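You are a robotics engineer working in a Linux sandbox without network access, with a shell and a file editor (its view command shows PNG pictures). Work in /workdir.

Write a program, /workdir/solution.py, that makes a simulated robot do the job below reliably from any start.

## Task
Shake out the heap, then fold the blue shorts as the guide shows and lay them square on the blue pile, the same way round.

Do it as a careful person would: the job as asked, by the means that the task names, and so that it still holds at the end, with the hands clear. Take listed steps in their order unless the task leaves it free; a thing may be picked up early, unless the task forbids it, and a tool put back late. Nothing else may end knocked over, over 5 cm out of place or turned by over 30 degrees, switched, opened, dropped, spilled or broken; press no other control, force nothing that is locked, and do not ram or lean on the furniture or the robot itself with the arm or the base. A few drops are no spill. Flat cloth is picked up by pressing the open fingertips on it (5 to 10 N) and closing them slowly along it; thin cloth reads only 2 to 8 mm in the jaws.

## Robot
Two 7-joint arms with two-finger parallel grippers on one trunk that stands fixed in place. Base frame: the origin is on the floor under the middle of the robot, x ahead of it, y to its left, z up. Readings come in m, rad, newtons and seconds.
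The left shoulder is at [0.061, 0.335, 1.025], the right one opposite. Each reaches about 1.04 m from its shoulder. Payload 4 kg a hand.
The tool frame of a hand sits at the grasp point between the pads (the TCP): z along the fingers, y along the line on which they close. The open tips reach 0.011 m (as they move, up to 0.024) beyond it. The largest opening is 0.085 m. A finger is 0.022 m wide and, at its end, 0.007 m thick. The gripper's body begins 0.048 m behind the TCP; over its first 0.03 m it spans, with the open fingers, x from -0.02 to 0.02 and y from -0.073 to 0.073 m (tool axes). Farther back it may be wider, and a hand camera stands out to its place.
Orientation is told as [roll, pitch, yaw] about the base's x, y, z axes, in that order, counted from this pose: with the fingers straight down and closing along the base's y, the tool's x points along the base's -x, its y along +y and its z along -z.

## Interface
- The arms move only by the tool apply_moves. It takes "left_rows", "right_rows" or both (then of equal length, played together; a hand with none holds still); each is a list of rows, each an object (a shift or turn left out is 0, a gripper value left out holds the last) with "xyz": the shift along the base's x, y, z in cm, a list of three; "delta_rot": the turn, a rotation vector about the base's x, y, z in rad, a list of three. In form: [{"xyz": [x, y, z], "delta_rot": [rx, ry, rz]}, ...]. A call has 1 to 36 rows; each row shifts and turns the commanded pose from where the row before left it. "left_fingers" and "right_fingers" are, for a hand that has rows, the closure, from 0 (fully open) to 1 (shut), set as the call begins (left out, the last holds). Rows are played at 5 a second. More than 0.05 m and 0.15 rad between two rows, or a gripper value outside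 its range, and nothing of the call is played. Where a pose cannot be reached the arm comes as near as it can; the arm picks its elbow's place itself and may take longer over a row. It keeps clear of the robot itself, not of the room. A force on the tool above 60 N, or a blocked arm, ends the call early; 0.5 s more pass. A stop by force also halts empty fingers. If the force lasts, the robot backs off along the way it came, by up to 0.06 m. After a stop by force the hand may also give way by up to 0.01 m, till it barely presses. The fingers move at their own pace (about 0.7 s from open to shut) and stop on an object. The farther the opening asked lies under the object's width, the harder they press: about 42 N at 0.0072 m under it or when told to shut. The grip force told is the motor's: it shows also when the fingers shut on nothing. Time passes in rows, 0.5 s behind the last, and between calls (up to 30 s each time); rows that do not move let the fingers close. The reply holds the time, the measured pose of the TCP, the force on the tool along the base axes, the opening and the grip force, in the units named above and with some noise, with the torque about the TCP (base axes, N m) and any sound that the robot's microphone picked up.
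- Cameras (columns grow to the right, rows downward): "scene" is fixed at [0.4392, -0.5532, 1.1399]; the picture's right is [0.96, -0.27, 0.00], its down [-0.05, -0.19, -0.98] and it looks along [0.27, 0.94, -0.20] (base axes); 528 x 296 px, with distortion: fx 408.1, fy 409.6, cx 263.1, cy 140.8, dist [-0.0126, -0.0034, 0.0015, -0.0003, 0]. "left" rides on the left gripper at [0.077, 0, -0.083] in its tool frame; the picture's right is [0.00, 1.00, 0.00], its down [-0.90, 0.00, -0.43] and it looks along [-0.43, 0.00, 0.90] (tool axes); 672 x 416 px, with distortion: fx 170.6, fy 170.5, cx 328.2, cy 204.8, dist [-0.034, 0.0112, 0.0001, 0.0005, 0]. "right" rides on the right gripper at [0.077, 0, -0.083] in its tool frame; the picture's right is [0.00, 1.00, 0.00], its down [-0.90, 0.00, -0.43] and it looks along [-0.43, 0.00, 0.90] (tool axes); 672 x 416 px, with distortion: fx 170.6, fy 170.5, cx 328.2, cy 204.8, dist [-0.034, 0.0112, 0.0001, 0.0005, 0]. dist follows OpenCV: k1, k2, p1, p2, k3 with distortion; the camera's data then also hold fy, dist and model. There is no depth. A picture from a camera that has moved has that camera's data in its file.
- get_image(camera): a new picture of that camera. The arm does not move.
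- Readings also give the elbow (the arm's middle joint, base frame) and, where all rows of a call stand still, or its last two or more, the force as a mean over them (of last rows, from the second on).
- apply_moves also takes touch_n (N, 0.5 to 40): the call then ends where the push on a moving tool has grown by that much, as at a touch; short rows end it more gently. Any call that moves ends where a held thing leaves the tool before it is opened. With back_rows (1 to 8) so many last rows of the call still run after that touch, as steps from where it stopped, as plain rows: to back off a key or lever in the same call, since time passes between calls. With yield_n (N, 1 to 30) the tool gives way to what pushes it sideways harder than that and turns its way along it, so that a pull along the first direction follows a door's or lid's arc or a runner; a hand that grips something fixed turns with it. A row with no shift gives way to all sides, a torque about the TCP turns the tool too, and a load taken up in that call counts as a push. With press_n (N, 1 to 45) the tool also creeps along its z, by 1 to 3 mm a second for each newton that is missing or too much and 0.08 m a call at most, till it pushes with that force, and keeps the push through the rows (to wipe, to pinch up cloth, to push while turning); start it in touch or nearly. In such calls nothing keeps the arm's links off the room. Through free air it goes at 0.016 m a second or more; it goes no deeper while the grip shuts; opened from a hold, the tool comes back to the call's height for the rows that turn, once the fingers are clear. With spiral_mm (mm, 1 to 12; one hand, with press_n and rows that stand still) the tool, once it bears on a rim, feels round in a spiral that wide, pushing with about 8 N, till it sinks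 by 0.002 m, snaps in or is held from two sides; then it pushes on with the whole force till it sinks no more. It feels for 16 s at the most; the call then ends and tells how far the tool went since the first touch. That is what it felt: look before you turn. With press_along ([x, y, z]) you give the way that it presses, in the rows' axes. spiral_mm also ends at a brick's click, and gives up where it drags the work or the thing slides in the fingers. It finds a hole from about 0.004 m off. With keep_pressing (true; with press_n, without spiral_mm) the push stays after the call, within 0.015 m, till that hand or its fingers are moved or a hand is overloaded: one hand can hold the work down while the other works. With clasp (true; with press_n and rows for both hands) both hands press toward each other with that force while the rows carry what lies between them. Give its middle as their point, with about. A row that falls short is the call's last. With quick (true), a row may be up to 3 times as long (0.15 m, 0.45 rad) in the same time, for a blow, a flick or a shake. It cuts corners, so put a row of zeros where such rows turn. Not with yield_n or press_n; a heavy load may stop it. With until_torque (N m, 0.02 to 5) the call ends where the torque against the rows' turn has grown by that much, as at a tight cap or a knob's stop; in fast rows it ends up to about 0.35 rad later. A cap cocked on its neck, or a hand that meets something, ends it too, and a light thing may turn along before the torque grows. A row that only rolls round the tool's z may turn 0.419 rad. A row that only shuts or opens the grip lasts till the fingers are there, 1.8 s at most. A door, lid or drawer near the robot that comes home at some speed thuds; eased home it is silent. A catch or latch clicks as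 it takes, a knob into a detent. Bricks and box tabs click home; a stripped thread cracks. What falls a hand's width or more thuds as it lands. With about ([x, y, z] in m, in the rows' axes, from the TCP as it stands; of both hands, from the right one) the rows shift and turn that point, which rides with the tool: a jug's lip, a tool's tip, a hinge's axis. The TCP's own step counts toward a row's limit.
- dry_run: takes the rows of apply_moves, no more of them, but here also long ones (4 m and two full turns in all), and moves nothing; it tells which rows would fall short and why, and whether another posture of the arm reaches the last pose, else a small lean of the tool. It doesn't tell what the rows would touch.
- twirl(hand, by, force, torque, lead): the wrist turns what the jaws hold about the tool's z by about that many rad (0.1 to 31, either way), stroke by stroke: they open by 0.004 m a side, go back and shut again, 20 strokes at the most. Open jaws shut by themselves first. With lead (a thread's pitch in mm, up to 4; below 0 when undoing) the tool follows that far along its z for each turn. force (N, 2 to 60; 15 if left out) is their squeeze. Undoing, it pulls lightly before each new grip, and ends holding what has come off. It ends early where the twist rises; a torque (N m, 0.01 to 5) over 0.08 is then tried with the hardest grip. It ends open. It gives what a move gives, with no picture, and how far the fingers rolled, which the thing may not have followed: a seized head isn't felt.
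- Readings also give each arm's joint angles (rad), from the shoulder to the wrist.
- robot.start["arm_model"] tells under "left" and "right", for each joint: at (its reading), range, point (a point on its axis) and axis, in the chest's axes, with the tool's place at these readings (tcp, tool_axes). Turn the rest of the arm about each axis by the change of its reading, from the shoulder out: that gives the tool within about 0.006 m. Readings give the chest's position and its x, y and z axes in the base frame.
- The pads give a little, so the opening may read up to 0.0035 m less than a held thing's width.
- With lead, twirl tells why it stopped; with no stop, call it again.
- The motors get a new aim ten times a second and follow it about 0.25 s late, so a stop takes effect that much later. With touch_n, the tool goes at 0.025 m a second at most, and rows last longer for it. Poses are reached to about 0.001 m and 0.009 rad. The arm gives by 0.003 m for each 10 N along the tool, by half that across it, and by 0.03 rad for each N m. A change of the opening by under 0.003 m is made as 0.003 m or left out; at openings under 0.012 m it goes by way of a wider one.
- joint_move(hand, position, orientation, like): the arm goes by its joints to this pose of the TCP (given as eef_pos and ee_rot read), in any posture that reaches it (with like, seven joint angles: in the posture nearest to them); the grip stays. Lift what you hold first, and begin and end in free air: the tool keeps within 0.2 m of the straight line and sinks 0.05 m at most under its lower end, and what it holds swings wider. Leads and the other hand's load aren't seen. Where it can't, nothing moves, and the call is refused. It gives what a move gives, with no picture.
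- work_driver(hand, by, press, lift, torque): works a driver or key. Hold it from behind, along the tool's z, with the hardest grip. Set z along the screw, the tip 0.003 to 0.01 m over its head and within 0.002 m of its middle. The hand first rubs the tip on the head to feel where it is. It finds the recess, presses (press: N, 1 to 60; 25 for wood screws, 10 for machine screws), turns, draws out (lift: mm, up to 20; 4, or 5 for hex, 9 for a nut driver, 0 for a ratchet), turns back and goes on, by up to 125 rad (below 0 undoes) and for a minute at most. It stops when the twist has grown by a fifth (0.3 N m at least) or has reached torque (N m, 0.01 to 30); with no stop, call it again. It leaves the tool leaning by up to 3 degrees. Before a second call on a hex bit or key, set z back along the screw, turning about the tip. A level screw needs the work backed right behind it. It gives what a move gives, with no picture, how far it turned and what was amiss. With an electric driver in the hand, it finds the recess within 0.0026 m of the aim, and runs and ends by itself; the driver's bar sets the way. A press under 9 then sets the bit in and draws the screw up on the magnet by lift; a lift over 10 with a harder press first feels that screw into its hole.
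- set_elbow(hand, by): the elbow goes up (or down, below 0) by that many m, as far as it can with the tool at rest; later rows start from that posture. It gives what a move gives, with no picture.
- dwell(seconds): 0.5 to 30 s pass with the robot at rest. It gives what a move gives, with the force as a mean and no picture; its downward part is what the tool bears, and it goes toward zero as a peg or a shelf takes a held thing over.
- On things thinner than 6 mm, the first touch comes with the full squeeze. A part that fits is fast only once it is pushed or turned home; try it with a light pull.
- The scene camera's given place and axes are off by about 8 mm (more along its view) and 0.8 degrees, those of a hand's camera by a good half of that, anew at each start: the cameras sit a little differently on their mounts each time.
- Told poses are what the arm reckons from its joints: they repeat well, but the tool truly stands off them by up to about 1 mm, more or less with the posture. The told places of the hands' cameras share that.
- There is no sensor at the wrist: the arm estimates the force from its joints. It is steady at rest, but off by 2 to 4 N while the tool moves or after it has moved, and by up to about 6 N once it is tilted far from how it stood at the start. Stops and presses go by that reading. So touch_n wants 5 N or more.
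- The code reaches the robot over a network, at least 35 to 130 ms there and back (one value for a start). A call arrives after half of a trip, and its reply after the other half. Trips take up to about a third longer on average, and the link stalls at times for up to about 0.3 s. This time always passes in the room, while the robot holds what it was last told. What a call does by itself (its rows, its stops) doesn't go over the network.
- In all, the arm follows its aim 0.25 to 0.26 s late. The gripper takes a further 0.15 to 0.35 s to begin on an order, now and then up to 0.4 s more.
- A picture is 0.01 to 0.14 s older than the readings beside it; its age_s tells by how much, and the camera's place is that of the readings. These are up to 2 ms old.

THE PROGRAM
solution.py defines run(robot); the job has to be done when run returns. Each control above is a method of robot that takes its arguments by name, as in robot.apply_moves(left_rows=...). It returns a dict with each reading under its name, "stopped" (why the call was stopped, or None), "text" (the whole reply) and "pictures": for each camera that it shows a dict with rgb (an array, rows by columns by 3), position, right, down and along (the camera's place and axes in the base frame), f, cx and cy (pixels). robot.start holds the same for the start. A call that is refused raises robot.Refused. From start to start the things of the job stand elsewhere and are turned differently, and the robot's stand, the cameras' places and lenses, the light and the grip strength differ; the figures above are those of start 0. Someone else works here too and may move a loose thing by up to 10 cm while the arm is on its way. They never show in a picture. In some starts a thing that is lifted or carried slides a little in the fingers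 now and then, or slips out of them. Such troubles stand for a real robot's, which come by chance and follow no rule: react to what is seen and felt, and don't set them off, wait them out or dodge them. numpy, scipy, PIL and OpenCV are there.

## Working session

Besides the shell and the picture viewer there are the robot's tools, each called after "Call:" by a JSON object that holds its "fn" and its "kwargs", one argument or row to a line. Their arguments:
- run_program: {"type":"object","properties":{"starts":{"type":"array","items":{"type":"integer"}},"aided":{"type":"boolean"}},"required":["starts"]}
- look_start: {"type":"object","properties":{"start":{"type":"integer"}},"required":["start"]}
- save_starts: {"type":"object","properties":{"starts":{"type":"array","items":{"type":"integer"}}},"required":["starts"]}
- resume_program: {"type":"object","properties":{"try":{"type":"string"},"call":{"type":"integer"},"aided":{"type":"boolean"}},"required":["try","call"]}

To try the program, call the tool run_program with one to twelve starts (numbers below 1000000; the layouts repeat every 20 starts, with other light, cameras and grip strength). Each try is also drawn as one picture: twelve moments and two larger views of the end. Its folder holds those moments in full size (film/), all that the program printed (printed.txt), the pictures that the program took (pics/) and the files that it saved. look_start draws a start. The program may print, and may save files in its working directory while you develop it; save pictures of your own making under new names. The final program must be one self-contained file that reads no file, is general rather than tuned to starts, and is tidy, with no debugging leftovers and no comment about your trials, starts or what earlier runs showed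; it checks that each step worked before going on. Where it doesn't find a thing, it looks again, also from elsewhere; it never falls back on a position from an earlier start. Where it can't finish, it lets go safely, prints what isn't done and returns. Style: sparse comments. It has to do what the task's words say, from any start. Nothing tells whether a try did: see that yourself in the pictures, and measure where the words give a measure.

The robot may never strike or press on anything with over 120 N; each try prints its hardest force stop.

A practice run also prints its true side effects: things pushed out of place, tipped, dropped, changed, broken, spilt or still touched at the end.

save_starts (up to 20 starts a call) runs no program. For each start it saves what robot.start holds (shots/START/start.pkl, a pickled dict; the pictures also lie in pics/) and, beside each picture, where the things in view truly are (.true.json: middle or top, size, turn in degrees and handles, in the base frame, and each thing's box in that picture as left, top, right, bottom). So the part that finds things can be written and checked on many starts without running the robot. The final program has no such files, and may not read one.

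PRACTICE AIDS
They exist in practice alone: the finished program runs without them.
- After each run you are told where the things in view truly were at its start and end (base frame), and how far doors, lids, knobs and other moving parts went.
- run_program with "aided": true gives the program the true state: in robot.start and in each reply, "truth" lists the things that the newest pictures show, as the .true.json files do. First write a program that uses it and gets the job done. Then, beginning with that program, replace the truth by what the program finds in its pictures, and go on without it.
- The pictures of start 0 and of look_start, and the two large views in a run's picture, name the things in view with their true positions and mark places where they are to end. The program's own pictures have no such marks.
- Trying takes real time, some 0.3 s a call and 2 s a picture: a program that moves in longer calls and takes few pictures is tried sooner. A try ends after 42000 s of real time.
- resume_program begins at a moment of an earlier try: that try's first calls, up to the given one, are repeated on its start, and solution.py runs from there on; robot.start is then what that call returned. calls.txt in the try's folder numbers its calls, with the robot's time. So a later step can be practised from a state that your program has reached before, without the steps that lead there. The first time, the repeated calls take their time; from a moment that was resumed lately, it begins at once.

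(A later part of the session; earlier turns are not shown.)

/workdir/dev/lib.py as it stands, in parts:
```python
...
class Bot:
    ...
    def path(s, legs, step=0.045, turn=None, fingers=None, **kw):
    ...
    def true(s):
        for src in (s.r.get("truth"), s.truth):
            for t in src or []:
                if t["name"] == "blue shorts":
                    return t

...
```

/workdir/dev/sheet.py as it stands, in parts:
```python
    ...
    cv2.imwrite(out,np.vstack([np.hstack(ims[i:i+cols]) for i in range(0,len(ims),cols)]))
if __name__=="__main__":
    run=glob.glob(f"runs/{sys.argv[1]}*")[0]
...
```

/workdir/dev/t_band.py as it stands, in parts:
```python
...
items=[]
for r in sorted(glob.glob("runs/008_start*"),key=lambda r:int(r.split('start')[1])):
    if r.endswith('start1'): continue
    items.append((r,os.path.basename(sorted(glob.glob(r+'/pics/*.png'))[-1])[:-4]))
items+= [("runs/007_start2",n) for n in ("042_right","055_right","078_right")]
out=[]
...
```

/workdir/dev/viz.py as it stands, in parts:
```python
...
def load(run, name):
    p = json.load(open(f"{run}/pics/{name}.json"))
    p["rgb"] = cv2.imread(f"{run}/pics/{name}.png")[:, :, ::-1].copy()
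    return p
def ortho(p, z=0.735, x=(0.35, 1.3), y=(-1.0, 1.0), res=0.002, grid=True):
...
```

View /workdir/v/b.png

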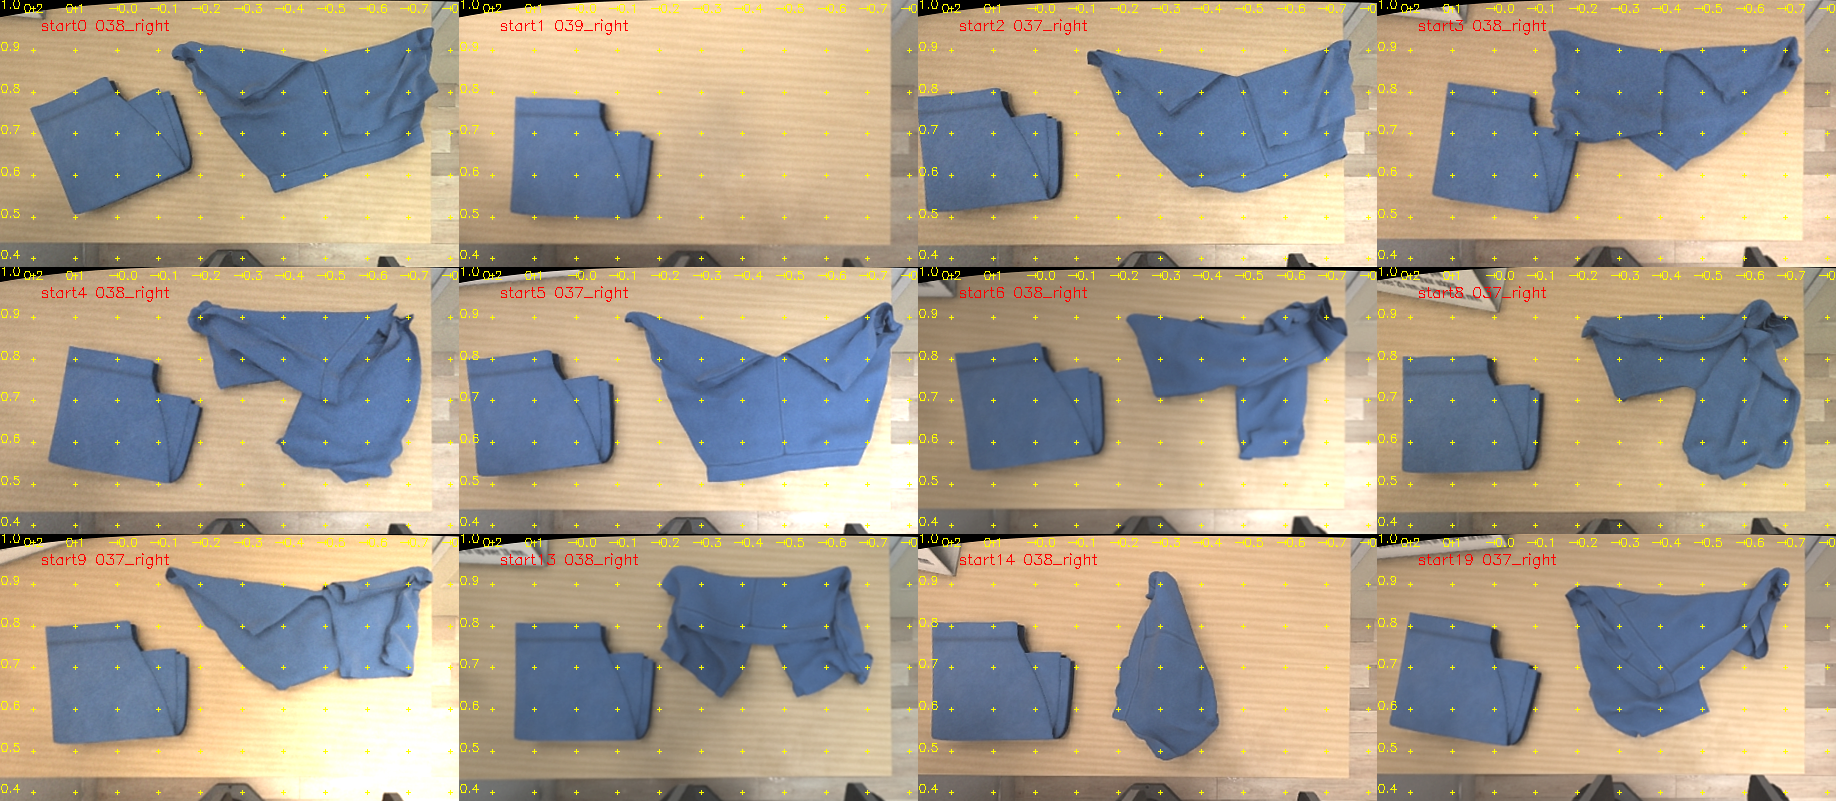

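View /workdir/start0/pics/000_scene.png

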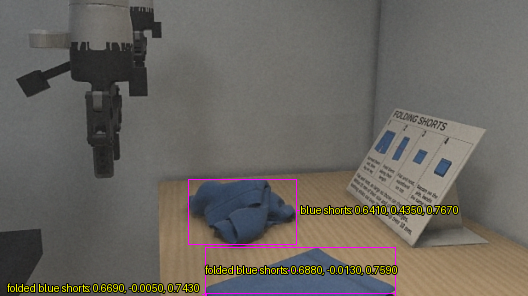

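```bash
cd /workdir; cat dev/orth.py; python3 dev/orth.py 007 42,55,65,78 0.38,1.02,-0.82,0.28 0.0013 2; cat dev/e5.py; cat runs/007_start2/printed.txt | grep -E "own|^[a-z]" | cut -c1-260 | tail -60
```

```text
import sys,glob,os; sys.path.insert(0,'dev')
from viz import *
r=glob.glob(f"runs/{sys.argv[1]}*")[0]
ns=sys.argv[2].split(',') if len(sys.argv)>2 and sys.argv[2]!='-' else [os.path.basename(f)[:3] for f in sorted(glob.glob(r+'/pics/*right.png')) if not os.path.basename(f).startswith('000')]
box=[float(a) for a in sys.argv[3].split(',')] if len(sys.argv)>3 else [0.35,1.05,-0.85,-0.05]
res=float(sys.argv[4]) if len(sys.argv)>4 else 0.0016
cols=int(sys.argv[5]) if len(sys.argv)>5 else 4
z=float(sys.argv[6]) if len(sys.argv)>6 else 0.74
a=[]
for n in ns:
    nm=os.path.basename(glob.glob(f"{r}/pics/{n}_*.png")[0])[:-4]
    im=cv2.convertScaleAbs(ortho(load(r,nm),z=z,x=box[:2],y=box[2:],res=res),alpha=1.3)
    cv2.putText(im,nm,(40,30),0,0.5,(0,0,255),1); a.append(im)
cols=min(cols,len(a))
while len(a)%cols: a.append(a[0]*0)
cv2.imwrite('v/b.png',np.vstack([np.hstack(a[i:i+cols]) for i in range(0,len(a),cols)]))


def own(b):
    t = b.true()
    return [np.array(c) for c in t["own_corners"]], np.array(t["neck"])


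def run(robot):
    b = Bot(robot)
    yl, yr = -0.14, -0.72
    def both(x, z, lo=0.9):
        return {"left": aim("left", [x, yl, z], lo), "right": aim("right", [x, yr, z], lo)}
    b.path([{"left": aim("left", [0.55, 0.05, 1.25], 1.2), "right": aim("right", [0.55, -0.55, 1.25], 1.2)}, both(0.5, 1.15)], step=0.07)
    b.path([both(0.5, 1.09), both(0.62, 0.96), both(0.75, 0.85), both(0.84, 0.78)], step=0.045)
    let_go(b, HANDS)
    survey(b)
    c, neck = own(b)
    wl, wr = sorted(c[2:], key=lambda p: -p[1])
    v = unit((wl - wr) * [1, 1, 0]); u = vec(v[1], -v[0], 0)
    pl, pr = wl - 0.018 * v + 0.022 * u, wr + 0.018 * v + 0.022 * u
    yaw = {"left": jaw_yaw("left", pl, u), "right": -np.pi / 2 + heading(u)}
    pinch(b, {"left": (pl, yaw["left"]), "right": (pr, yaw["right"])})
    yaw = {h: -np.pi / 2 for h in HANDS}
    def pair(x, y, z, half=0.178, lo=0.0):
        return {h: lean(h, [x, y + SIDE[h] * half, z], yaw[h], lo) for h in HANDS}
    b.path([pair(0.55, -0.45, 0.85, 0.16), pair(0.6, -0.42, 1.1, lo=0.6), pair(0.62, -0.40, 1.38, lo=1.1)] + shake_legs(pair(0.62, -0.40, 1.38, lo=1.1)), step=0.08)
    b.tr("hang")
    b.look("scene")
    b.path([pair(0.83, -0.42, 1.27, lo=1.1), pair(0.83, -0.42, 1.21, lo=1.1), pair(0.70, -0.43, 1.05, lo=0.8), pair(0.57, -0.44, 0.90, lo=0.4), pair(0.50, -0.44, 0.80), pair(0.45, -0.44, 0.75)], step=0.045)
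    b.tr("laid")
    let_go(b, HANDS)
    survey(b, tag="spread")
    c, neck = own(b)
    wl, wr = sorted(c[2:], key=lambda p: -p[1])
    v = unit((wl - wr) * [1, 1, 0]); u = vec(v[1], -v[0], 0)
    pl, pr = wl - 0.018 * v + 0.022 * u, wr + 0.018 * v + 0.022 * u
    y0 = -np.pi / 2 + heading(u)
    pinch(b, {"right": (pl, y0)})
    legs = []
    for a in np.linspace(0, np.pi, 7)[1:]:
        p = (pl + pr) / 2 + (pl - pr) / 2 * np.cos(a)
        p[2] = TABLE + 0.012 + 0.10 * np.sin(a)
        legs.append({"right": lean("right", p, y0)})
    b.path(legs)
    b.tr("stacked")
    let_go(b, ["right"])
    survey(b, tag="stack")
    mid = (wl + wr) / 2 + 0.022 * u - 0.02 * v
    pinch(b, {"left": (mid, jaw_yaw("left", mid, u)), "right": (pr, y0)}, z=TABLE + 0.006)
    half = np.linalg.norm((mid - pr)[:2]) / 2
    def pair2(x, y, z, lo=0.0, dz=0.012):
        return {h: lean(h, [x, y + SIDE[h] * half, z + SIDE[h] * dz], yaw[h], lo) for h in HANDS}
    b.path([pair2(0.52, -0.45, 0.85), pair2(0.55, -0.36, 1.1, lo=0.5), pair2(0.55, -0.33, 1.36, lo=1.0)] + shake_legs(pair2(0.55, -0.33, 1.36, lo=1.0), 2, 0.08), step=0.07)
    b.tr("hang half")
    b.look("scene")
    b.path([pair2(0.42, -0.33, 1.28, lo=0.7), pair2(0.40, -0.33, 1.10, lo=0.3), pair2(0.55, -0.33, 0.95), pair2(0.70, -0.33, 0.83), pair2(0.82, -0.33, 0.755, dz=0)], step=0.045)
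    b.tr("laid half")
    let_go(b, HANDS)
    survey(b, -0.38, tag="half")
survey t=70.2 real=271 stop: None
    own [[0.729, -0.676, 0.746], [0.856, -0.15, 0.749], [0.522, -0.34, 0.743], [0.532, -0.607, 0.737]] neck [0.6, -0.466, 0.736] open 0.65 top 0.787
    own [[0.729, -0.676, 0.746], [0.856, -0.15, 0.749], [0.524, -0.337, 0.738], [0.533, -0.607, 0.736]] neck [0.6, -0.467, 0.736] open 0.65 top 0.787
    own [[0.729, -0.676, 0.746], [0.856, -0.15, 0.749], [0.525, -0.338, 0.737], [0.533, -0.607, 0.736]] neck [0.6, -0.467, 0.736] open 0.65 top 0.787
    own [[0.715, -0.674, 0.747], [0.857, -0.15, 0.749], [0.548, -0.339, 0.736], [0.537, -0.606, 0.736]] neck [0.598, -0.47, 0.736] open 0.63 top 0.788
hang t=84.5 real=507 stop: None
    own [[0.588, -0.605, 0.956], [0.659, -0.243, 0.936], [0.616, -0.22, 1.353], [0.591, -0.566, 1.341]] neck [0.627, -0.415, 1.337] open 0.12 top 1.39
laid t=89.7 real=620 stop: None
    own [[0.797, -0.638, 0.744], [0.823, -0.22, 0.756], [0.455, -0.268, 0.747], [0.435, -0.618, 0.736]] neck [0.473, -0.466, 0.742] open 0.67 top 0.79
spread t=95.9 real=694 stop: None
    own [[0.797, -0.638, 0.744], [0.811, -0.214, 0.756], [0.417, -0.343, 0.688], [0.433, -0.651, 0.736]] neck [0.467, -0.497, 0.739] open 0.71 top 0.788
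    own [[0.797, -0.638, 0.744], [0.811, -0.214, 0.756], [0.419, -0.343, 0.687], [0.433, -0.651, 0.736]] neck [0.467, -0.497, 0.739] open 0.71 top 0.788
    own [[0.797, -0.638, 0.744], [0.811, -0.214, 0.756], [0.423, -0.343, 0.685], [0.433, -0.651, 0.736]] neck [0.467, -0.496, 0.739] open 0.71 top 0.788
    own [[0.797, -0.638, 0.744], [0.788, -0.208, 0.757], [0.418, -0.338, 0.691], [0.433, -0.651, 0.736]] neck [0.466, -0.496, 0.743] open 0.7 top 0.788
stacked t=106.3 real=837 stop: None
    own [[0.797, -0.638, 0.744], [0.547, -0.275, 0.756], [0.438, -0.591, 0.749], [0.432, -0.657, 0.735]] neck [0.473, -0.567, 0.751] open 0.49 top 0.787
stack t=113.2 real=916 stop: None
    own [[0.797, -0.638, 0.744], [0.547, -0.274, 0.755], [0.409, -0.601, 0.736], [0.433, -0.657, 0.735]] neck [0.471, -0.566, 0.751] open 0.5 top 0.794
    own [[0.797, -0.638, 0.744], [0.547, -0.274, 0.755], [0.41, -0.602, 0.727], [0.432, -0.657, 0.735]] neck [0.471, -0.566, 0.751] open 0.5 top 0.792
    own [[0.797, -0.638, 0.744], [0.547, -0.274, 0.755], [0.409, -0.602, 0.727], [0.432, -0.657, 0.735]] neck [0.471, -0.566, 0.751] open 0.5 top 0.792
    own [[0.797, -0.638, 0.744], [0.527, -0.276, 0.756], [0.426, -0.598, 0.741], [0.432, -0.657, 0.735]] neck [0.47, -0.567, 0.754] open 0.49 top 0.797
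hang half t=126.5 real=1180 stop: None
    own [[0.607, -0.399, 0.805], [0.54, -0.178, 1.125], [0.567, -0.365, 1.305], [0.462, -0.345, 1.149]] neck [0.559, -0.336, 1.303] open 0.17 top 1.378
laid half t=134.4 real=1350 stop: None
    own [[0.411, -0.38, 0.609], [0.663, -0.188, 0.747], [0.79, -0.363, 0.74], [0.638, -0.389, 0.789]] neck [0.786, -0.34, 0.74] open 0.46 top 0.803
half t=141.0 real=1413 stop: None
    own [[0.409, -0.381, 0.61], [0.662, -0.188, 0.747], [0.779, -0.366, 0.743], [0.637, -0.39, 0.789]] neck [0.785, -0.34, 0.741] open 0.47 top 0.802Traceback (most recent call last):
  File "/workdir/dev/orth.py", line 11, in <module>
    nm=os.path.basename(glob.glob(f"{r}/pics/{n}_*.png")[0])[:-4]
                        ~~~~~~~~~~~~~~~~~~~~~~~~~~~~~~~~^^^
IndexError: list index out of range
```

View /workdir/v/b.png

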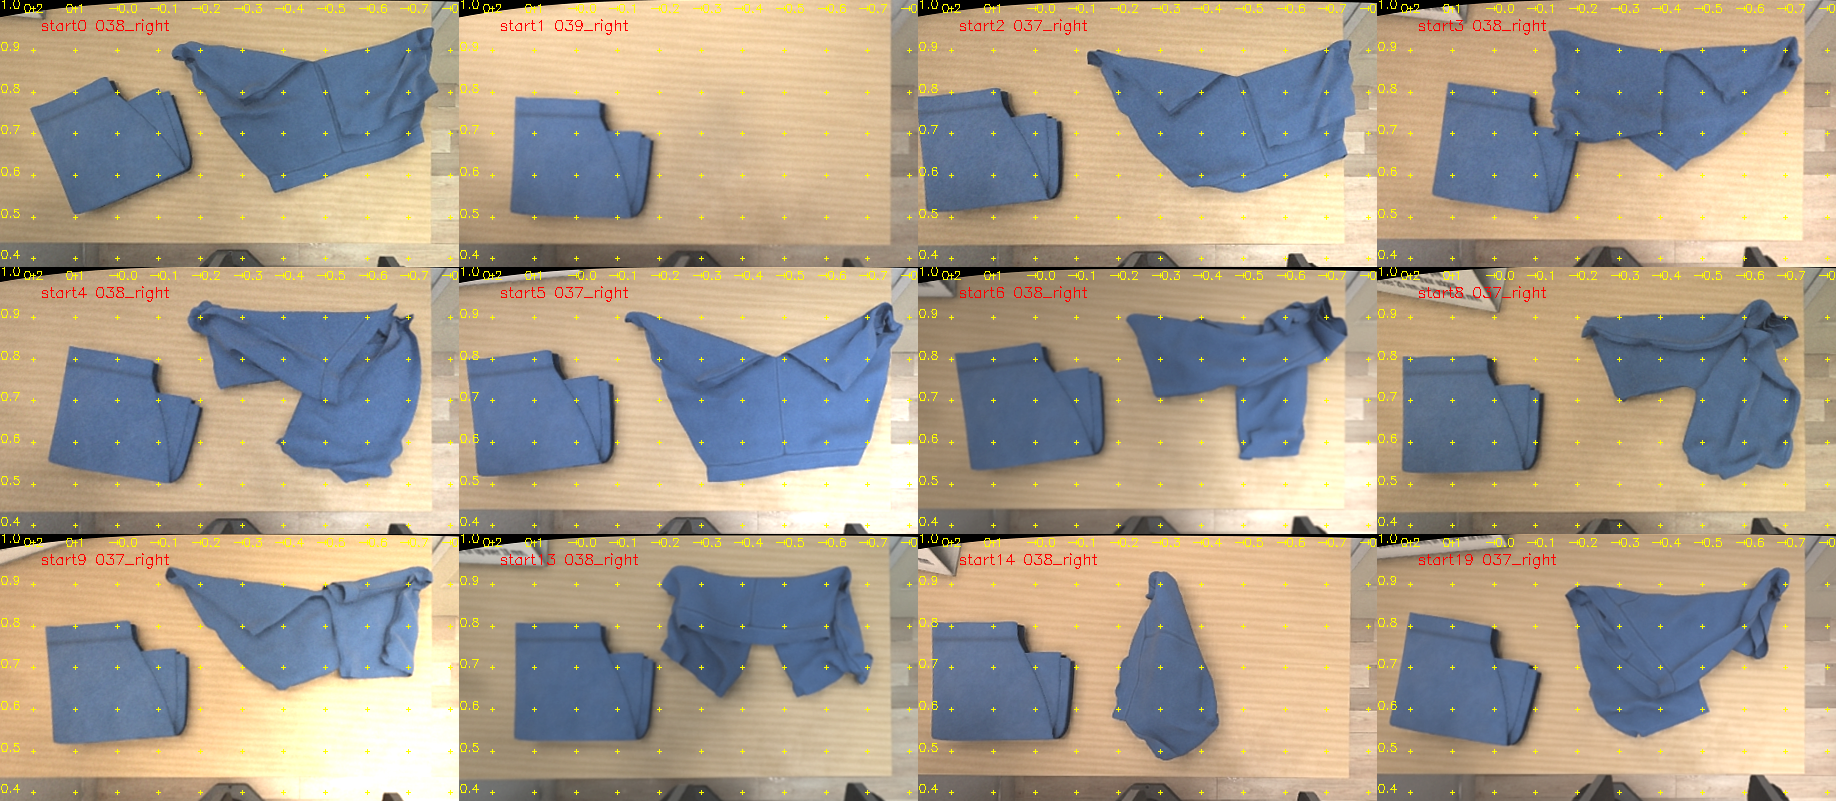

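```bash
cd /workdir; python3 dev/orth.py 007 042,055,065,078 0.34,1.02,-0.82,0.28 0.0013 2; python3 - <<'E'
import pickle,json
s=pickle.load(open('shots/0/start.pkl','rb'))
print(s.keys())
print(json.dumps(json.load(open([f for f in __import__('glob').glob('shots/0/pics/*scene*.true.json')][0])))[:2500])
E
```

```text
dict_keys(['stopped', 'text', 'clock', 'left_eef_pos', 'left_ee_rot', 'left_force', 'left_torque', 'left_gripper_width', 'left_grip_force', 'left_joint angles', 'left_elbow', 'right_eef_pos', 'right_ee_rot', 'right_force', 'right_torque', 'right_gripper_width', 'right_grip_force', 'right_joint angles', 'right_elbow', 'chest position', 'chest axes', 'pictures', 'arm_model'])
{"time_s": 0.0, "things": [{"name": "blue shorts", "centre": [0.641, 0.435, 0.767], "corners": [[0.515, 0.557, 0.746], [0.597, 0.278, 0.743], [0.775, 0.392, 0.756], [0.75, 0.502, 0.766]], "top_z": 0.844, "own_corners": [[0.619, 0.484, 0.736], [0.604, 0.354, 0.736], [0.617, 0.365, 0.763], [0.591, 0.42, 0.737]], "lies_open": 0.21, "neck": [0.672, 0.358, 0.803], "box": [188, 179, 296, 244]}, {"name": "folded blue shorts", "centre": [0.688, -0.013, 0.759], "size": [0.317, 0.278, 0.016], "yaw": -66.0, "tilt": 0, "foot_top_z": [0.751, 0.767], "box": [205, 247, 395, 299]}, {"name": "folded blue shorts", "centre": [0.669, -0.005, 0.743], "size": [0.317, 0.278, 0.016], "yaw": -67.0, "tilt": 0, "foot_top_z": [0.732, 0.753], "box": [206, 293, 395, 299]}]}
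```

View /workdir/v/b.png

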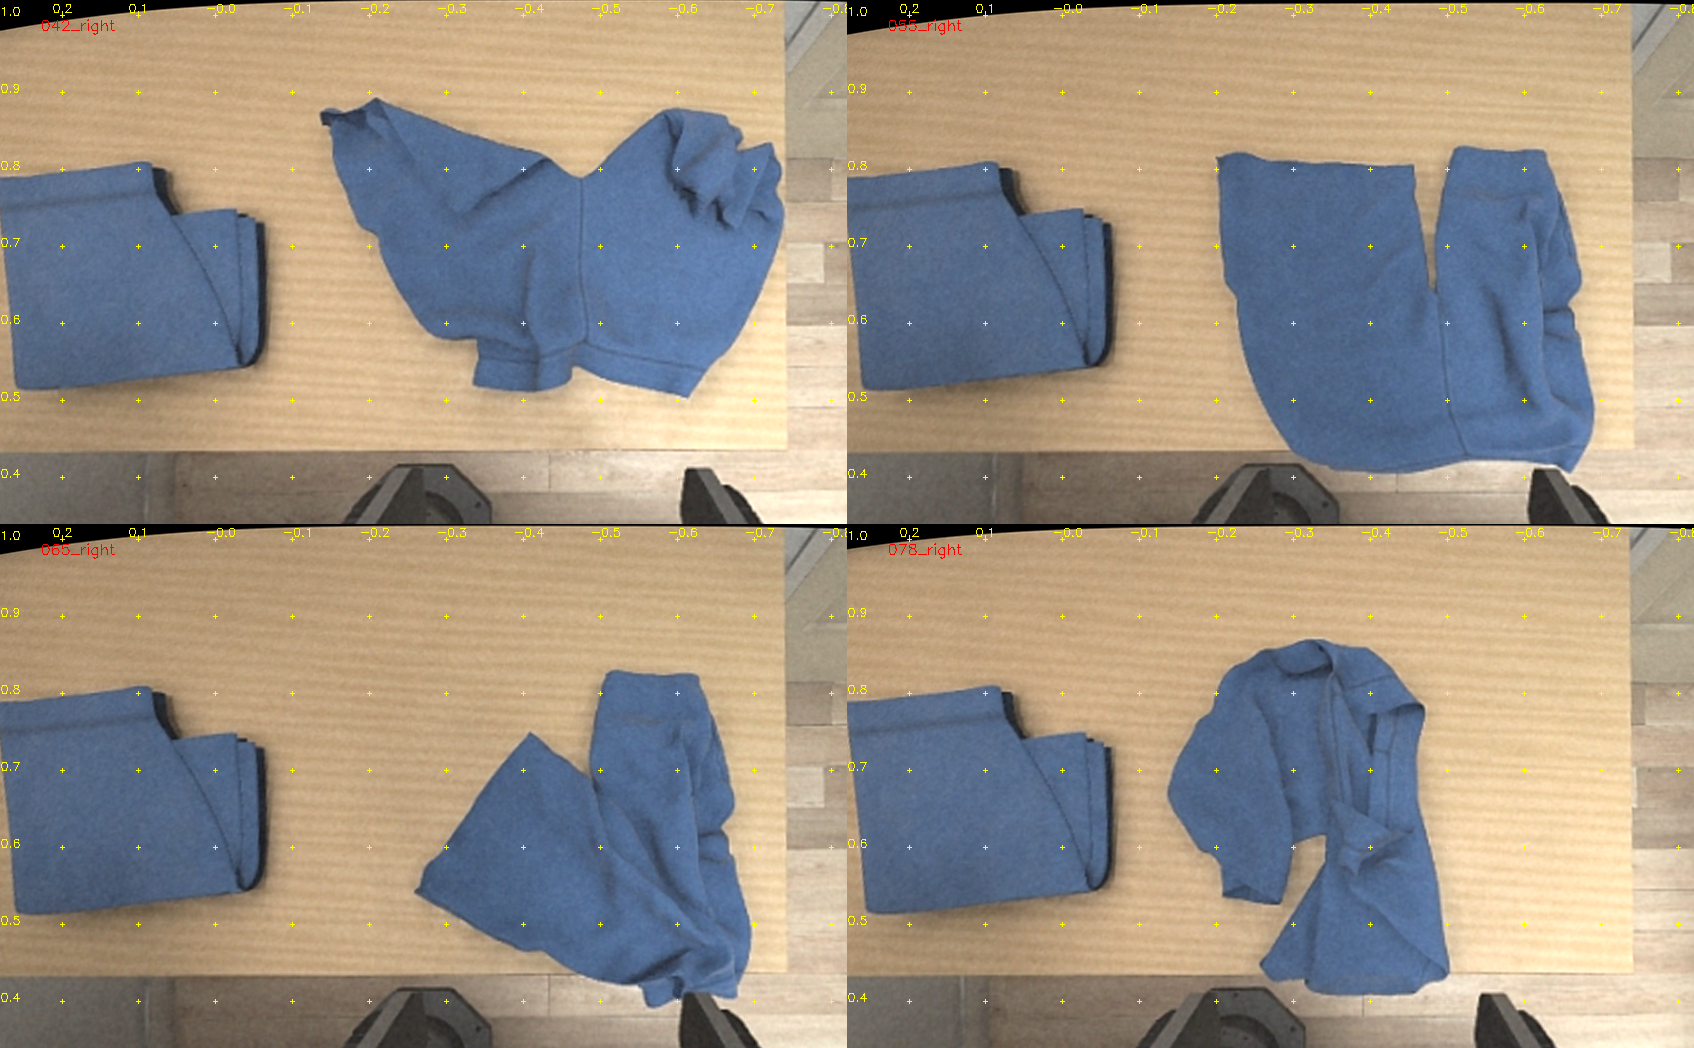

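```bash
cd /workdir; grep -h -E "EXTRA" runs/008_*/printed.txt | cut -c1-330 | sed 's/[0-9.]\+/N/g' | sort | uniq -c | sort -rn | head -14; grep -h "stop:" runs/008_*/printed.txt | sed 's/t=.*stop/stop/' | sort | uniq -c; grep -E "^ *[a-z]+ t=" runs/008_start5/printed.txt; python3 - <<'E'
import pickle,json,glob,numpy as np
for i in range(20):
    s=pickle.load(open(f'shots/{i}/start.pkl','rb'))
    t=json.load(open(glob.glob(f'shots/{i}/pics/*scene*.true.json')[0]))['things']
    p=[(x['centre'][:2],x['yaw']) for x in t if x['name'].startswith('folded')]
    print(i,s['left_eef_pos'],s['right_eef_pos'],p)
E
```

```text
      8     EXTRA N ['stops so far: N, the hardest at N N']
      6     EXTRA N ['right hand out of reach, approached as far as the arm can: row N (row N: the arm would meet the other arm; short by N m and N rad)', 'stops so far: N, the hardest at N N']
      2     EXTRA N ['left hand out of reach, approached as far as the arm can: row N (row N: the arm would meet the other arm; short by N m and N rad)', 'stops so far: N, the hardest at N N']
      1     EXTRA N ['stops so far: N, the hardest at N N', 'stopped in row N (left hand): the force on the tool passed its limit at N N (the readings are from after the stop); the commanded pose is now the measured one']
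      1     EXTRA N ['stopped in row N (right hand): the held thing left the tool; the commanded pose is now the measured one']
      1     EXTRA N ['left hand out of reach, approached as far as the arm can: row N (row N: joint N at its end (N is at the shoulder); short by N m and N rad)', 'stops so far: N, the hardest at N N']
     36   hover stop: None
     36   pinched stop: None
     36   pressed stop: None
     12 both stop: None
     23 hang stop: None
      1 hang stopped in row 28 (right hand): the held thing left the tool; the commanded pose is now the measured one
     12 survey stop: None
      1 trailed stop); the commanded pose is now the measured one
     23 trailed stop: None
  hover t=8.8 real=42 stop: None
  pressed t=9.8 real=72 stop: None
  pinched t=15.3 real=262 stop: None
hang t=21.9 real=455 stop: None
trailed t=28.0 real=626 stop: None
  hover t=29.7 real=661 stop: None
  pressed t=30.6 real=678 stop: None
  pinched t=33.2 real=727 stop: None
hang t=41.0 real=850 stop: None
trailed t=47.1 real=939 stop: None
  hover t=48.9 real=966 stop: None
  pressed t=49.8 real=987 stop: None
  pinched t=52.2 real=1037 stop: None
both t=58.6 real=1206 stop: None
survey t=68.6 real=1362 stop: None
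0 [0.4039, 0.48, 1.1049] [0.3757, 0.0051, 1.0068] [([0.688, -0.013], -66.0), ([0.669, -0.005], -67.0)]
1 [0.3021, 0.4518, 1.0529] [0.3765, 0.0064, 1.1034] [([0.639, -0.03], -91.0), ([0.628, -0.035], -92.0)]
2 [0.4949, 0.5665, 1.0173] [0.376, 0.0144, 1.0449] [([0.668, 0.08], -83.0), ([0.659, 0.079], -84.0)]
3 [0.2954, 0.4555, 1.093] [0.37, 0.0679, 1.0253] [([0.653, -0.045], -97.0), ([0.642, -0.041], -98.0)]
4 [0.3646, 0.5072, 1.0298] [0.3758, 0.0069, 1.0011] [([0.658, -0.049], -99.0), ([0.649, -0.044], -100.0)]
5 [0.4253, 0.5455, 1.1055] [0.4528, 0.0798, 1.0327] [([0.667, 0.056], -82.0), ([0.659, 0.055], -83.0)]
6 [0.4376, 0.58, 1.1059] [0.3758, 0.0179, 1.0673] [([0.682, -0.024], -81.0), ([0.673, -0.023], -82.0)]
7 [0.4379, 0.6115, 1.0493] [0.3717, 0.0586, 0.9757] [([0.668, 0.022], -94.0), ([0.656, 0.02], -95.0)]
8 [0.415, 0.6058, 1.061] [0.3756, 0.0156, 1.0027] [([0.67, 0.033], -88.0), ([0.659, 0.029], -89.0)]
9 [0.4703, 0.5301, 1.0746] [0.4509, 0.0903, 1.0486] [([0.662, -0.026], -85.0), ([0.653, -0.028], -86.0)]
10 [0.5094, 0.5539, 1.0109] [0.3725, 0.0522, 1.0179] [([0.664, -0.012], -76.0), ([0.653, -0.009], -77.0)]
11 [0.4511, 0.5976, 0.9967] [0.3747, 0.0337, 1.0048] [([0.682, -0.007], -93.0), ([0.67, -0.01], -94.0)]
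12 [0.4482, 0.489, 1.0461] [0.3704, 0.0637, 0.9757] [([0.648, 0.044], -81.0), ([0.639, 0.044], -82.0)]
13 [0.4095, 0.5127, 1.1056] [0.374, 0.039, 1.0579] [([0.663, -0.04], -89.0), ([0.652, -0.045], -90.0)]
14 [0.4457, 0.5342, 1.0975] [0.3709, 0.0644, 1.0099] [([0.658, 0.056], -88.0), ([0.647, 0.051], -89.0)]
15 [0.4187, 0.6063, 1.0518] [0.4508, 0.0905, 1.0526] [([0.668, 0.036], -84.0), ([0.658, 0.035], -85.0)]
16 [0.4122, 0.4725, 1.0924] [0.3726, 0.0532, 1.0161] [([0.666, -0.045], -103.0), ([0.66, -0.038], -104.0)]
17 [0.33, 0.4812, 1.0245] [0.3753, 0.0272, 0.9979] [([0.631, 0.004], -91.0), ([0.62, -0.002], -92.0)]
18 [0.4308, 0.5578, 1.0819] [0.3752, 0.0265, 1.0369] [([0.674, 0.011], -88.0), ([0.664, 0.007], -89.0)]
19 [0.4559, 0.5987, 1.059] [0.3726, 0.0538, 1.0389] [([0.659, 0.049], -99.0), ([0.65, 0.054], -100.0)]
```

```bash
cd /workdir; grep -h -E "EXTRA" runs/008_start1/printed.txt | cut -c1-420; cat runs/008_start5/calls.txt | cut -c1-150 | head -40; python3 - <<'E'
import pickle
s=pickle.load(open('shots/0/start.pkl','rb'))
print(s['pictures']['left'].keys())
E
```

```text
    EXTRA 26.2 ['stops so far: 1, the hardest at 66 N', 'stopped in row 16 (left hand): the force on the tool passed its limit at 66 N (the readings are from after the stop); the commanded pose is now the measured one']
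    EXTRA 29.5 ['right hand out of reach, approached as far as the arm can: row 5 (row 5: the arm would meet the other arm; short by 0.006 m and 0.017 rad)', 'stops so far: 1, the hardest at 66 N']
    EXTRA 30.5 ['stops so far: 1, the hardest at 66 N']
    EXTRA 32.6 ['stops so far: 1, the hardest at 66 N']
    EXTRA 34.1 ['right hand out of reach, approached as far as the arm can: row 2 (row 2: the arm would meet the other arm; short by 0.01 m and 0.07 rad)', 'stops so far: 1, the hardest at 66 N']
    EXTRA 40.0 ['right hand out of reach, approached as far as the arm can: row 2 (row 2: the arm would meet the other arm; short by 0.048 m and 0.017 rad)', 'stops so far: 1, the hardest at 66 N']
    EXTRA 40.9 ['right hand out of reach, approached as far as the arm can: row 1 (row 1: the arm would meet the other arm; short by 0.058 m and 0.017 rad)', 'stops so far: 1, the hardest at 66 N']
    EXTRA 42.4 ['right hand out of reach, approached as far as the arm can: row 1 (row 1: the arm would meet the other arm; short by 0.06 m and 0.017 rad)', 'stops so far: 1, the hardest at 66 N']
    EXTRA 43.2 ['right hand out of reach, approached as far as the arm can: row 1 (row 1: the arm would meet the other arm; short by 0.06 m and 0.017 rad)', 'stops so far: 1, the hardest at 66 N']
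    EXTRA 44.0 ['left hand out of reach, approached as far as the arm can: row 1 (row 1: the arm would meet the other arm; short by 0.058 m and 0.07 rad)', 'stops so far: 1, the hardest at 66 N']
    EXTRA 45.4 ['left hand out of reach, approached as far as the arm can: row 1 (row 1: the arm would meet the other arm; short by 0.05 m and 0.175 rad)', 'stops so far: 1, the hardest at 66 N']
    EXTRA 46.4 ['stops so far: 1, the hardest at 66 N']
    EXTRA 48.0 ['stops so far: 1, the hardest at 66 N']
    EXTRA 50.2 ['left hand out of reach, approached as far as the arm can: row 4 (row 4: joint 1 at its end (1 is at the shoulder); short by 0.009 m and 0.0 rad)', 'stops so far: 1, the hardest at 66 N']
    EXTRA 58.6 ['stops so far: 1, the hardest at 66 N']
    EXTRA 60.0 ['stops so far: 1, the hardest at 66 N']
    EXTRA 61.3 ['stops so far: 1, the hardest at 66 N']
    EXTRA 63.4 ['stops so far: 1, the hardest at 66 N']
1 3.4 s apply_moves
2 3.4 s get_image
3 3.7 s get_image
4 5.7 s apply_moves
5 8.8 s apply_moves
6 9.8 s apply_moves
7 15.3 s apply_moves
8 21.9 s apply_moves
9 21.9 s get_image
10 28.0 s apply_moves
11 28.0 s get_image
12 29.7 s apply_moves
13 30.6 s apply_moves
14 33.2 s apply_moves
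15 41.0 s apply_moves
16 41.1 s get_image
17 47.1 s apply_moves
18 47.2 s get_image
19 48.9 s apply_moves
20 49.8 s apply_moves
21 52.2 s apply_moves
22 58.6 s apply_moves
23 62.2 s apply_moves
24 64.3 s apply_moves
25 65.8 s apply_moves
26 68.6 s apply_moves
27 68.7 s get_image
dict_keys(['position', 'right', 'down', 'along', 'f', 'cx', 'cy', 'fy', 'dist', 'model', 'age_s', 'rgb'])
```

```bash
cd /workdir; mkdir -p src; cat > src/a_base.py <<'E'
"""Shakes out a heap of shorts, folds them as the guide shows and lays them on their pile."""
import cv2
import numpy as np
from scipy.ndimage import gaussian_filter1d, map_coordinates, maximum_filter1d
from scipy.spatial.transform import Rotation

HANDS = ("left", "right")
OTHER = {"left": "right", "right": "left"}
SIDE = {"left": 1.0, "right": -1.0}
TABLE, PILE_TOP = 0.735, 0.767
NEAR_EDGE, RIGHT_EDGE = 0.43, -0.74
OPENING = 0.085

# A folded pair seen from above: x toward the waistband, y toward the centre seam.
FOLD_X, SEAM_Y, BAND_X = -0.139, 0.157, 0.134
FOLDED = np.array([[-0.139, 0.155], [0.135, 0.160], [0.132, -0.034], [0.095, -0.036], [0.065, -0.054],
                   [0.058, -0.136], [0.04, -0.153], [-0.11, -0.142], [-0.142, -0.122]])
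BAND_WIDTH = 0.038


class Trouble(Exception):
    """A step did not work."""


def vec(*a):
    return np.array(a, float)


def norm(v):
    return np.linalg.norm(v, axis=-1)


def unit(v):
    return np.asarray(v, float) / (norm(v)[..., None] + 1e-12)


def way(angle):
    return np.stack([np.cos(angle), np.sin(angle)], -1)


def heading(v):
    return float(np.arctan2(v[1], v[0]))


def left_of(v):
    return np.stack([-v[..., 1], v[..., 0]], -1)


def wrap(angle):
    return (angle + np.pi) % (2 * np.pi) - np.pi


def at(xy, z):
    return vec(xy[0], xy[1], z)


def place(points, pose):
    x = way(pose[2])
    return np.asarray(points, float) @ np.array([x, left_of(x)]) + pose[:2]


def local(points, pose):
    x = way(pose[2])
    return (np.asarray(points, float) - pose[:2]) @ np.array([x, left_of(x)]).T

E
cat > src/b_see.py <<'E'

# ---------------------------------------------------------------- seeing

RES = 0.002
GRID = np.dstack(np.meshgrid(np.arange(0.34, 1.06, RES), np.arange(-0.86, 0.88, RES), indexing="ij"))


def project(pic, points):
    d = points - pic["position"]
    depth = d @ pic["along"]
    x, y = (d @ pic[k] / np.maximum(depth, 1e-3) for k in ("right", "down"))
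    k1, k2, p1, p2, k3 = pic["dist"]
    r2 = np.minimum(x * x + y * y, 20)
    gain = 1 + k1 * r2 + k2 * r2 ** 2 + k3 * r2 ** 3
    u = pic["f"] * (x * gain + 2 * p1 * x * y + p2 * (r2 + 2 * x * x)) + pic["cx"]
    v = pic["fy"] * (y * gain + p1 * (r2 + 2 * y * y) + 2 * p2 * x * y) + pic["cy"]
    hidden = (depth < 0.01) | (r2 > 7)
    return (np.where(hidden, -1e3, c).astype(np.float32) for c in (u, v))


def sample(image, points):
    cells = (np.asarray(points) - GRID[0, 0]) / RES
    return map_coordinates(image.astype(np.float32, copy=False), np.moveaxis(cells, -1, 0), order=1)


def disc(radius):
    n = 2 * round(radius / RES) + 1
    return cv2.getStructuringElement(cv2.MORPH_ELLIPSE, (n, n))


def fill(polygon, margin=0.0):
    mask = np.zeros(GRID.shape[:2], np.uint8)
    cv2.fillPoly(mask, [np.round((polygon - GRID[0, 0])[:, ::-1] / RES * 16).astype(np.int32)], 1, shift=4)
    return cv2.dilate(mask, disc(margin)) > 0


def area(mask):
    return np.count_nonzero(mask) * RES ** 2


def largest(mask):
    mask = cv2.morphologyEx(mask.astype(np.uint8), cv2.MORPH_OPEN, disc(0.004))
    n, labels, stats, _ = cv2.connectedComponentsWithStats(mask)
    return labels == (1 + stats[1:, 4].argmax() if n > 1 else -1)


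def outline(mask):
    """The edge of a mask, counter-clockwise, a point every RES."""
    contour = max(cv2.findContours(mask.astype(np.uint8), cv2.RETR_EXTERNAL, cv2.CHAIN_APPROX_NONE)[0], key=len)
    edge = gaussian_filter1d(contour[:, 0, ::-1] * RES + GRID[0, 0], 1.0, axis=0, mode="wrap")
    if (left_of(edge) * np.roll(edge, -1, 0)).sum() < 0:
        edge = edge[::-1]
    run = np.r_[0, np.cumsum(norm(np.diff(edge, axis=0)))]
    return np.column_stack([np.interp(np.arange(0, run[-1], RES), run, c) for c in edge.T])


def inward(mask, tip, radius=0.05):
    points = GRID[mask]
    return unit(points[norm(points - tip) < radius].mean(0) - tip)


def farthest(points, direction):
    reach = points @ direction
    ends = points[reach > reach.max() - 0.003]
    return ends[norm(ends - ends.mean(0)).argmin()]


class View:
    """A hand's picture redrawn as a map of the plane at height z."""

    def __init__(self, pic, z=TABLE + 0.005):
        u, v = project(pic, np.dstack([GRID, np.full(GRID.shape[:2], z)]))
        rows, columns = pic["rgb"].shape[:2]
        fingers = np.clip(228 + 0.6 * (np.abs(u - pic["cx"]) - 95), 228, rows - 2)
        self.seen = (u > 1) & (u < columns - 2) & (v > 1) & (v < fingers)
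        rgb = pic["rgb"].astype(np.float32)
        red, _, blue = cv2.split(cv2.GaussianBlur(rgb, (0, 0), 0.9))
        self.blue = (cv2.remap((blue - red) / (blue + red + 15), u, v, cv2.INTER_LINEAR) > 0.07) & self.seen
        shade = cv2.GaussianBlur(cv2.remap(np.log(rgb.sum(2) + 10), u, v, cv2.INTER_CUBIC), (0, 0), 1.3)
        inside = cv2.erode(self.blue.astype(np.uint8), disc(0.008))
        self.bends = [cv2.Sobel(shade, -1, dy, 2 - dy, ksize=3) / 4 * inside for dy in range(3)]

    def line(self, points, across):
        """How clearly a dark line passes through the points, square to across; 1 is a stitched seam."""
        xx, xy, yy = (sample(b, points) for b in self.bends)
        a, b = across[..., 0], across[..., 1]
        sharp = xx * a * a + 2 * xy * a * b + yy * b * b
        return np.clip((sharp - np.abs(xx + yy - sharp)) / 0.008, 0, 1)


def fit_pile(view, near=None):
    """The pose of the pile and how well its outline fits."""
    score = np.where(view.seen, view.blue * 2.0 - 1, 0).astype(np.float32)[::2, ::2]
    allowed = True if near is None else norm(GRID[::2, ::2] - near[:2]) < 0.14
    best = (-1.0, ())
    for angle in np.arange(-0.7, 0.7, 0.02):
        shape = np.zeros((131, 131), np.uint8)
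        corners = place(FOLDED, vec(0, 0, angle)) / (2 * RES) + 65
        cv2.fillPoly(shape, [np.round(corners[:, ::-1] * 16).astype(np.int32)], 1, shift=4)
        ring = cv2.dilate(shape, np.ones((9, 9))) - shape
        fit = cv2.filter2D(score, -1, shape.astype(np.float32) - ring, borderType=cv2.BORDER_CONSTANT)
        fit = fit * allowed / (shape.sum() + ring.sum())
        i, j = np.unravel_index(fit.argmax(), fit.shape)
        best = max(best, (fit[i, j], (*GRID[2 * i, 2 * j], angle)))
    return np.array(best[1]), best[0]


def find_waist(view, mask):
    """Finds the centre seam meeting the waistband's stitching along the edge of the cloth.

    Returns the waist's pose (its middle, looking down the seam) and its left and right corner."""
    edge = outline(mask)
    n = len(edge)
    normal = left_of(unit(np.roll(edge, -10, 0) - np.roll(edge, 10, 0)))
    depths = np.arange(0.026, 0.047, 0.002)[:, None, None]
    band = view.line(edge + depths * normal, normal).max(0)
    beside = [np.mean([np.roll(band, side * k) for k in range(5, 30)], 0) for side in (1, -1)]
    slants = np.arange(-0.6, 0.61, 0.03)
    steps = np.arange(0.01, 0.12, 0.004)[:, None, None]
    seams = []
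    for slant in slants:
        axis = normal * np.cos(slant) + left_of(normal) * np.sin(slant)
        ray = view.line(edge + BAND_WIDTH * normal + steps * axis, left_of(axis))
        seams.append((ray + maximum_filter1d(ray, 3, axis=1, mode="wrap")).mean(0) / 2)
    score = np.min([np.max(seams, 0), *beside], 0)
    i = score.argmax()
    if score[i] < 0.5:
        return None
    angle = heading(normal[i]) + slants[np.argmax(seams, 0)[i]]
    middle = edge[i] + BAND_WIDTH * (normal[i] - way(angle))
    bulge = ((np.roll(edge, -12, 0) + np.roll(edge, 12, 0) - 2 * edge) * normal).sum(1)
    arcs = np.arange(50, 105)
    corners = []
    for side in (-1, 1):
        where = (i + side * arcs) % n
        corners.append(edge[where[np.argmax(bulge[where] - 0.1 * np.abs(arcs * RES - 0.16))]])
    return vec(*middle, wrap(angle)), corners


def find_hems(mask, waist):
    """The crotch and each leg's inner and outer hem corner, left leg first; no crotch where the legs touch."""
    edge = outline(mask)
    edge = np.roll(edge, -norm(edge - waist[:2]).argmin(), 0)
    along, aside = local(edge, waist).T
    outer = [np.argmax(along + 0.8 * side * aside) for side in (1, -1)]
    between = np.arange(outer[1], outer[0])
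    if len(between) < 50:
        return None, None, edge[outer]
    notch = between[np.argmin(along[between] + (np.abs(aside[between]) > 0.07))]
    if not (0.2 < along[notch] < 0.37 and abs(aside[notch]) < 0.07):
        return None, None, edge[outer]
    inner = [leg[np.argmax(along[leg] - 0.9 * side * aside[leg])]
             for side, leg in ((1, np.arange(notch, outer[0] + 1)), (-1, np.arange(outer[1], notch + 1)))]
    return edge[notch], edge[inner], edge[outer]

E
cat > dev/t_see.py <<'E'
import sys,glob,os,json,time; sys.path.insert(0,'dev')
import viz
exec(open('src/a_base.py').read()+open('src/b_see.py').read())
def L(run,nm):
    p=viz.load(run,nm)
    for k in ("position","right","down","along"): p[k]=np.array(p[k])
    return p
def px(p,s=1.0): return (int((0.30-p[1])/0.002*s),int((1.03-p[0])/0.002*s))
def draw(p,tag,pile=None,s=0.8):
    t=time.time()
    if pile is None: pile,q=fit_pile(View(p,0.76))
    v=View(p); m=largest(v.blue&~fill(place(FOLDED,pile),0.03))
    im=cv2.convertScaleAbs(viz.ortho(p,0.74,(0.36,1.03),(-0.84,0.30),0.002/s,grid=False),alpha=1.3)
    cv2.polylines(im,[np.array([px(q,s) for q in place(FOLDED,pile)])],True,(0,255,0))
    txt=tag+' A%.3f'%area(m)
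    if area(m)>0.01:
        w=find_waist(v,m)
        if w:
            W,c=w
            cv2.line(im,px(W[:2],s),px(W[:2]+0.25*way(W[2]),s),(0,0,255))
            for q,col in zip(c,((0,255,255),(255,0,255))): cv2.circle(im,px(q,s),5,col,2)
            cr,inn,out=find_hems(m,W)
            for q,col in zip(out,((0,255,255),(255,0,255))): cv2.drawMarker(im,px(q,s),col,cv2.MARKER_CROSS,10,2)
            if cr is not None:
                cv2.circle(im,px(cr,s),3,(255,255,255),1)
                for q,col in zip(inn,((0,255,255),(255,0,255))): cv2.drawMarker(im,px(q,s),col,cv2.MARKER_TILTED_CROSS,8,1)
    cv2.putText(im,txt+' %.1fs'%(time.time()-t),(4,16),0,0.5,(0,0,255),1)
    return im
def sheet(out,cols=4,f='v/b.png'):
    while len(out)%cols: out.append(out[0]*0)
    cv2.imwrite(f,np.vstack([np.hstack(out[i:i+cols]) for i in range(0,len(out),cols)]))
if __name__=="__main__":
    items=[]
    for r in sorted(glob.glob("runs/008_start*"),key=lambda r:int(r.split('start')[1])):
        if r.endswith('start1'): continue
        items.append((r,os.path.basename(sorted(glob.glob(r+'/pics/*.png'))[-1])[:-4]))
    items+= [("runs/007_start2",n) for n in ("042_right","055_right","065_right","078_right")]
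    sheet([draw(L(r,n),r[5:]+n[:3]) for r,n in items])
E
python3 dev/t_see.py
```

```text
(no output)
```

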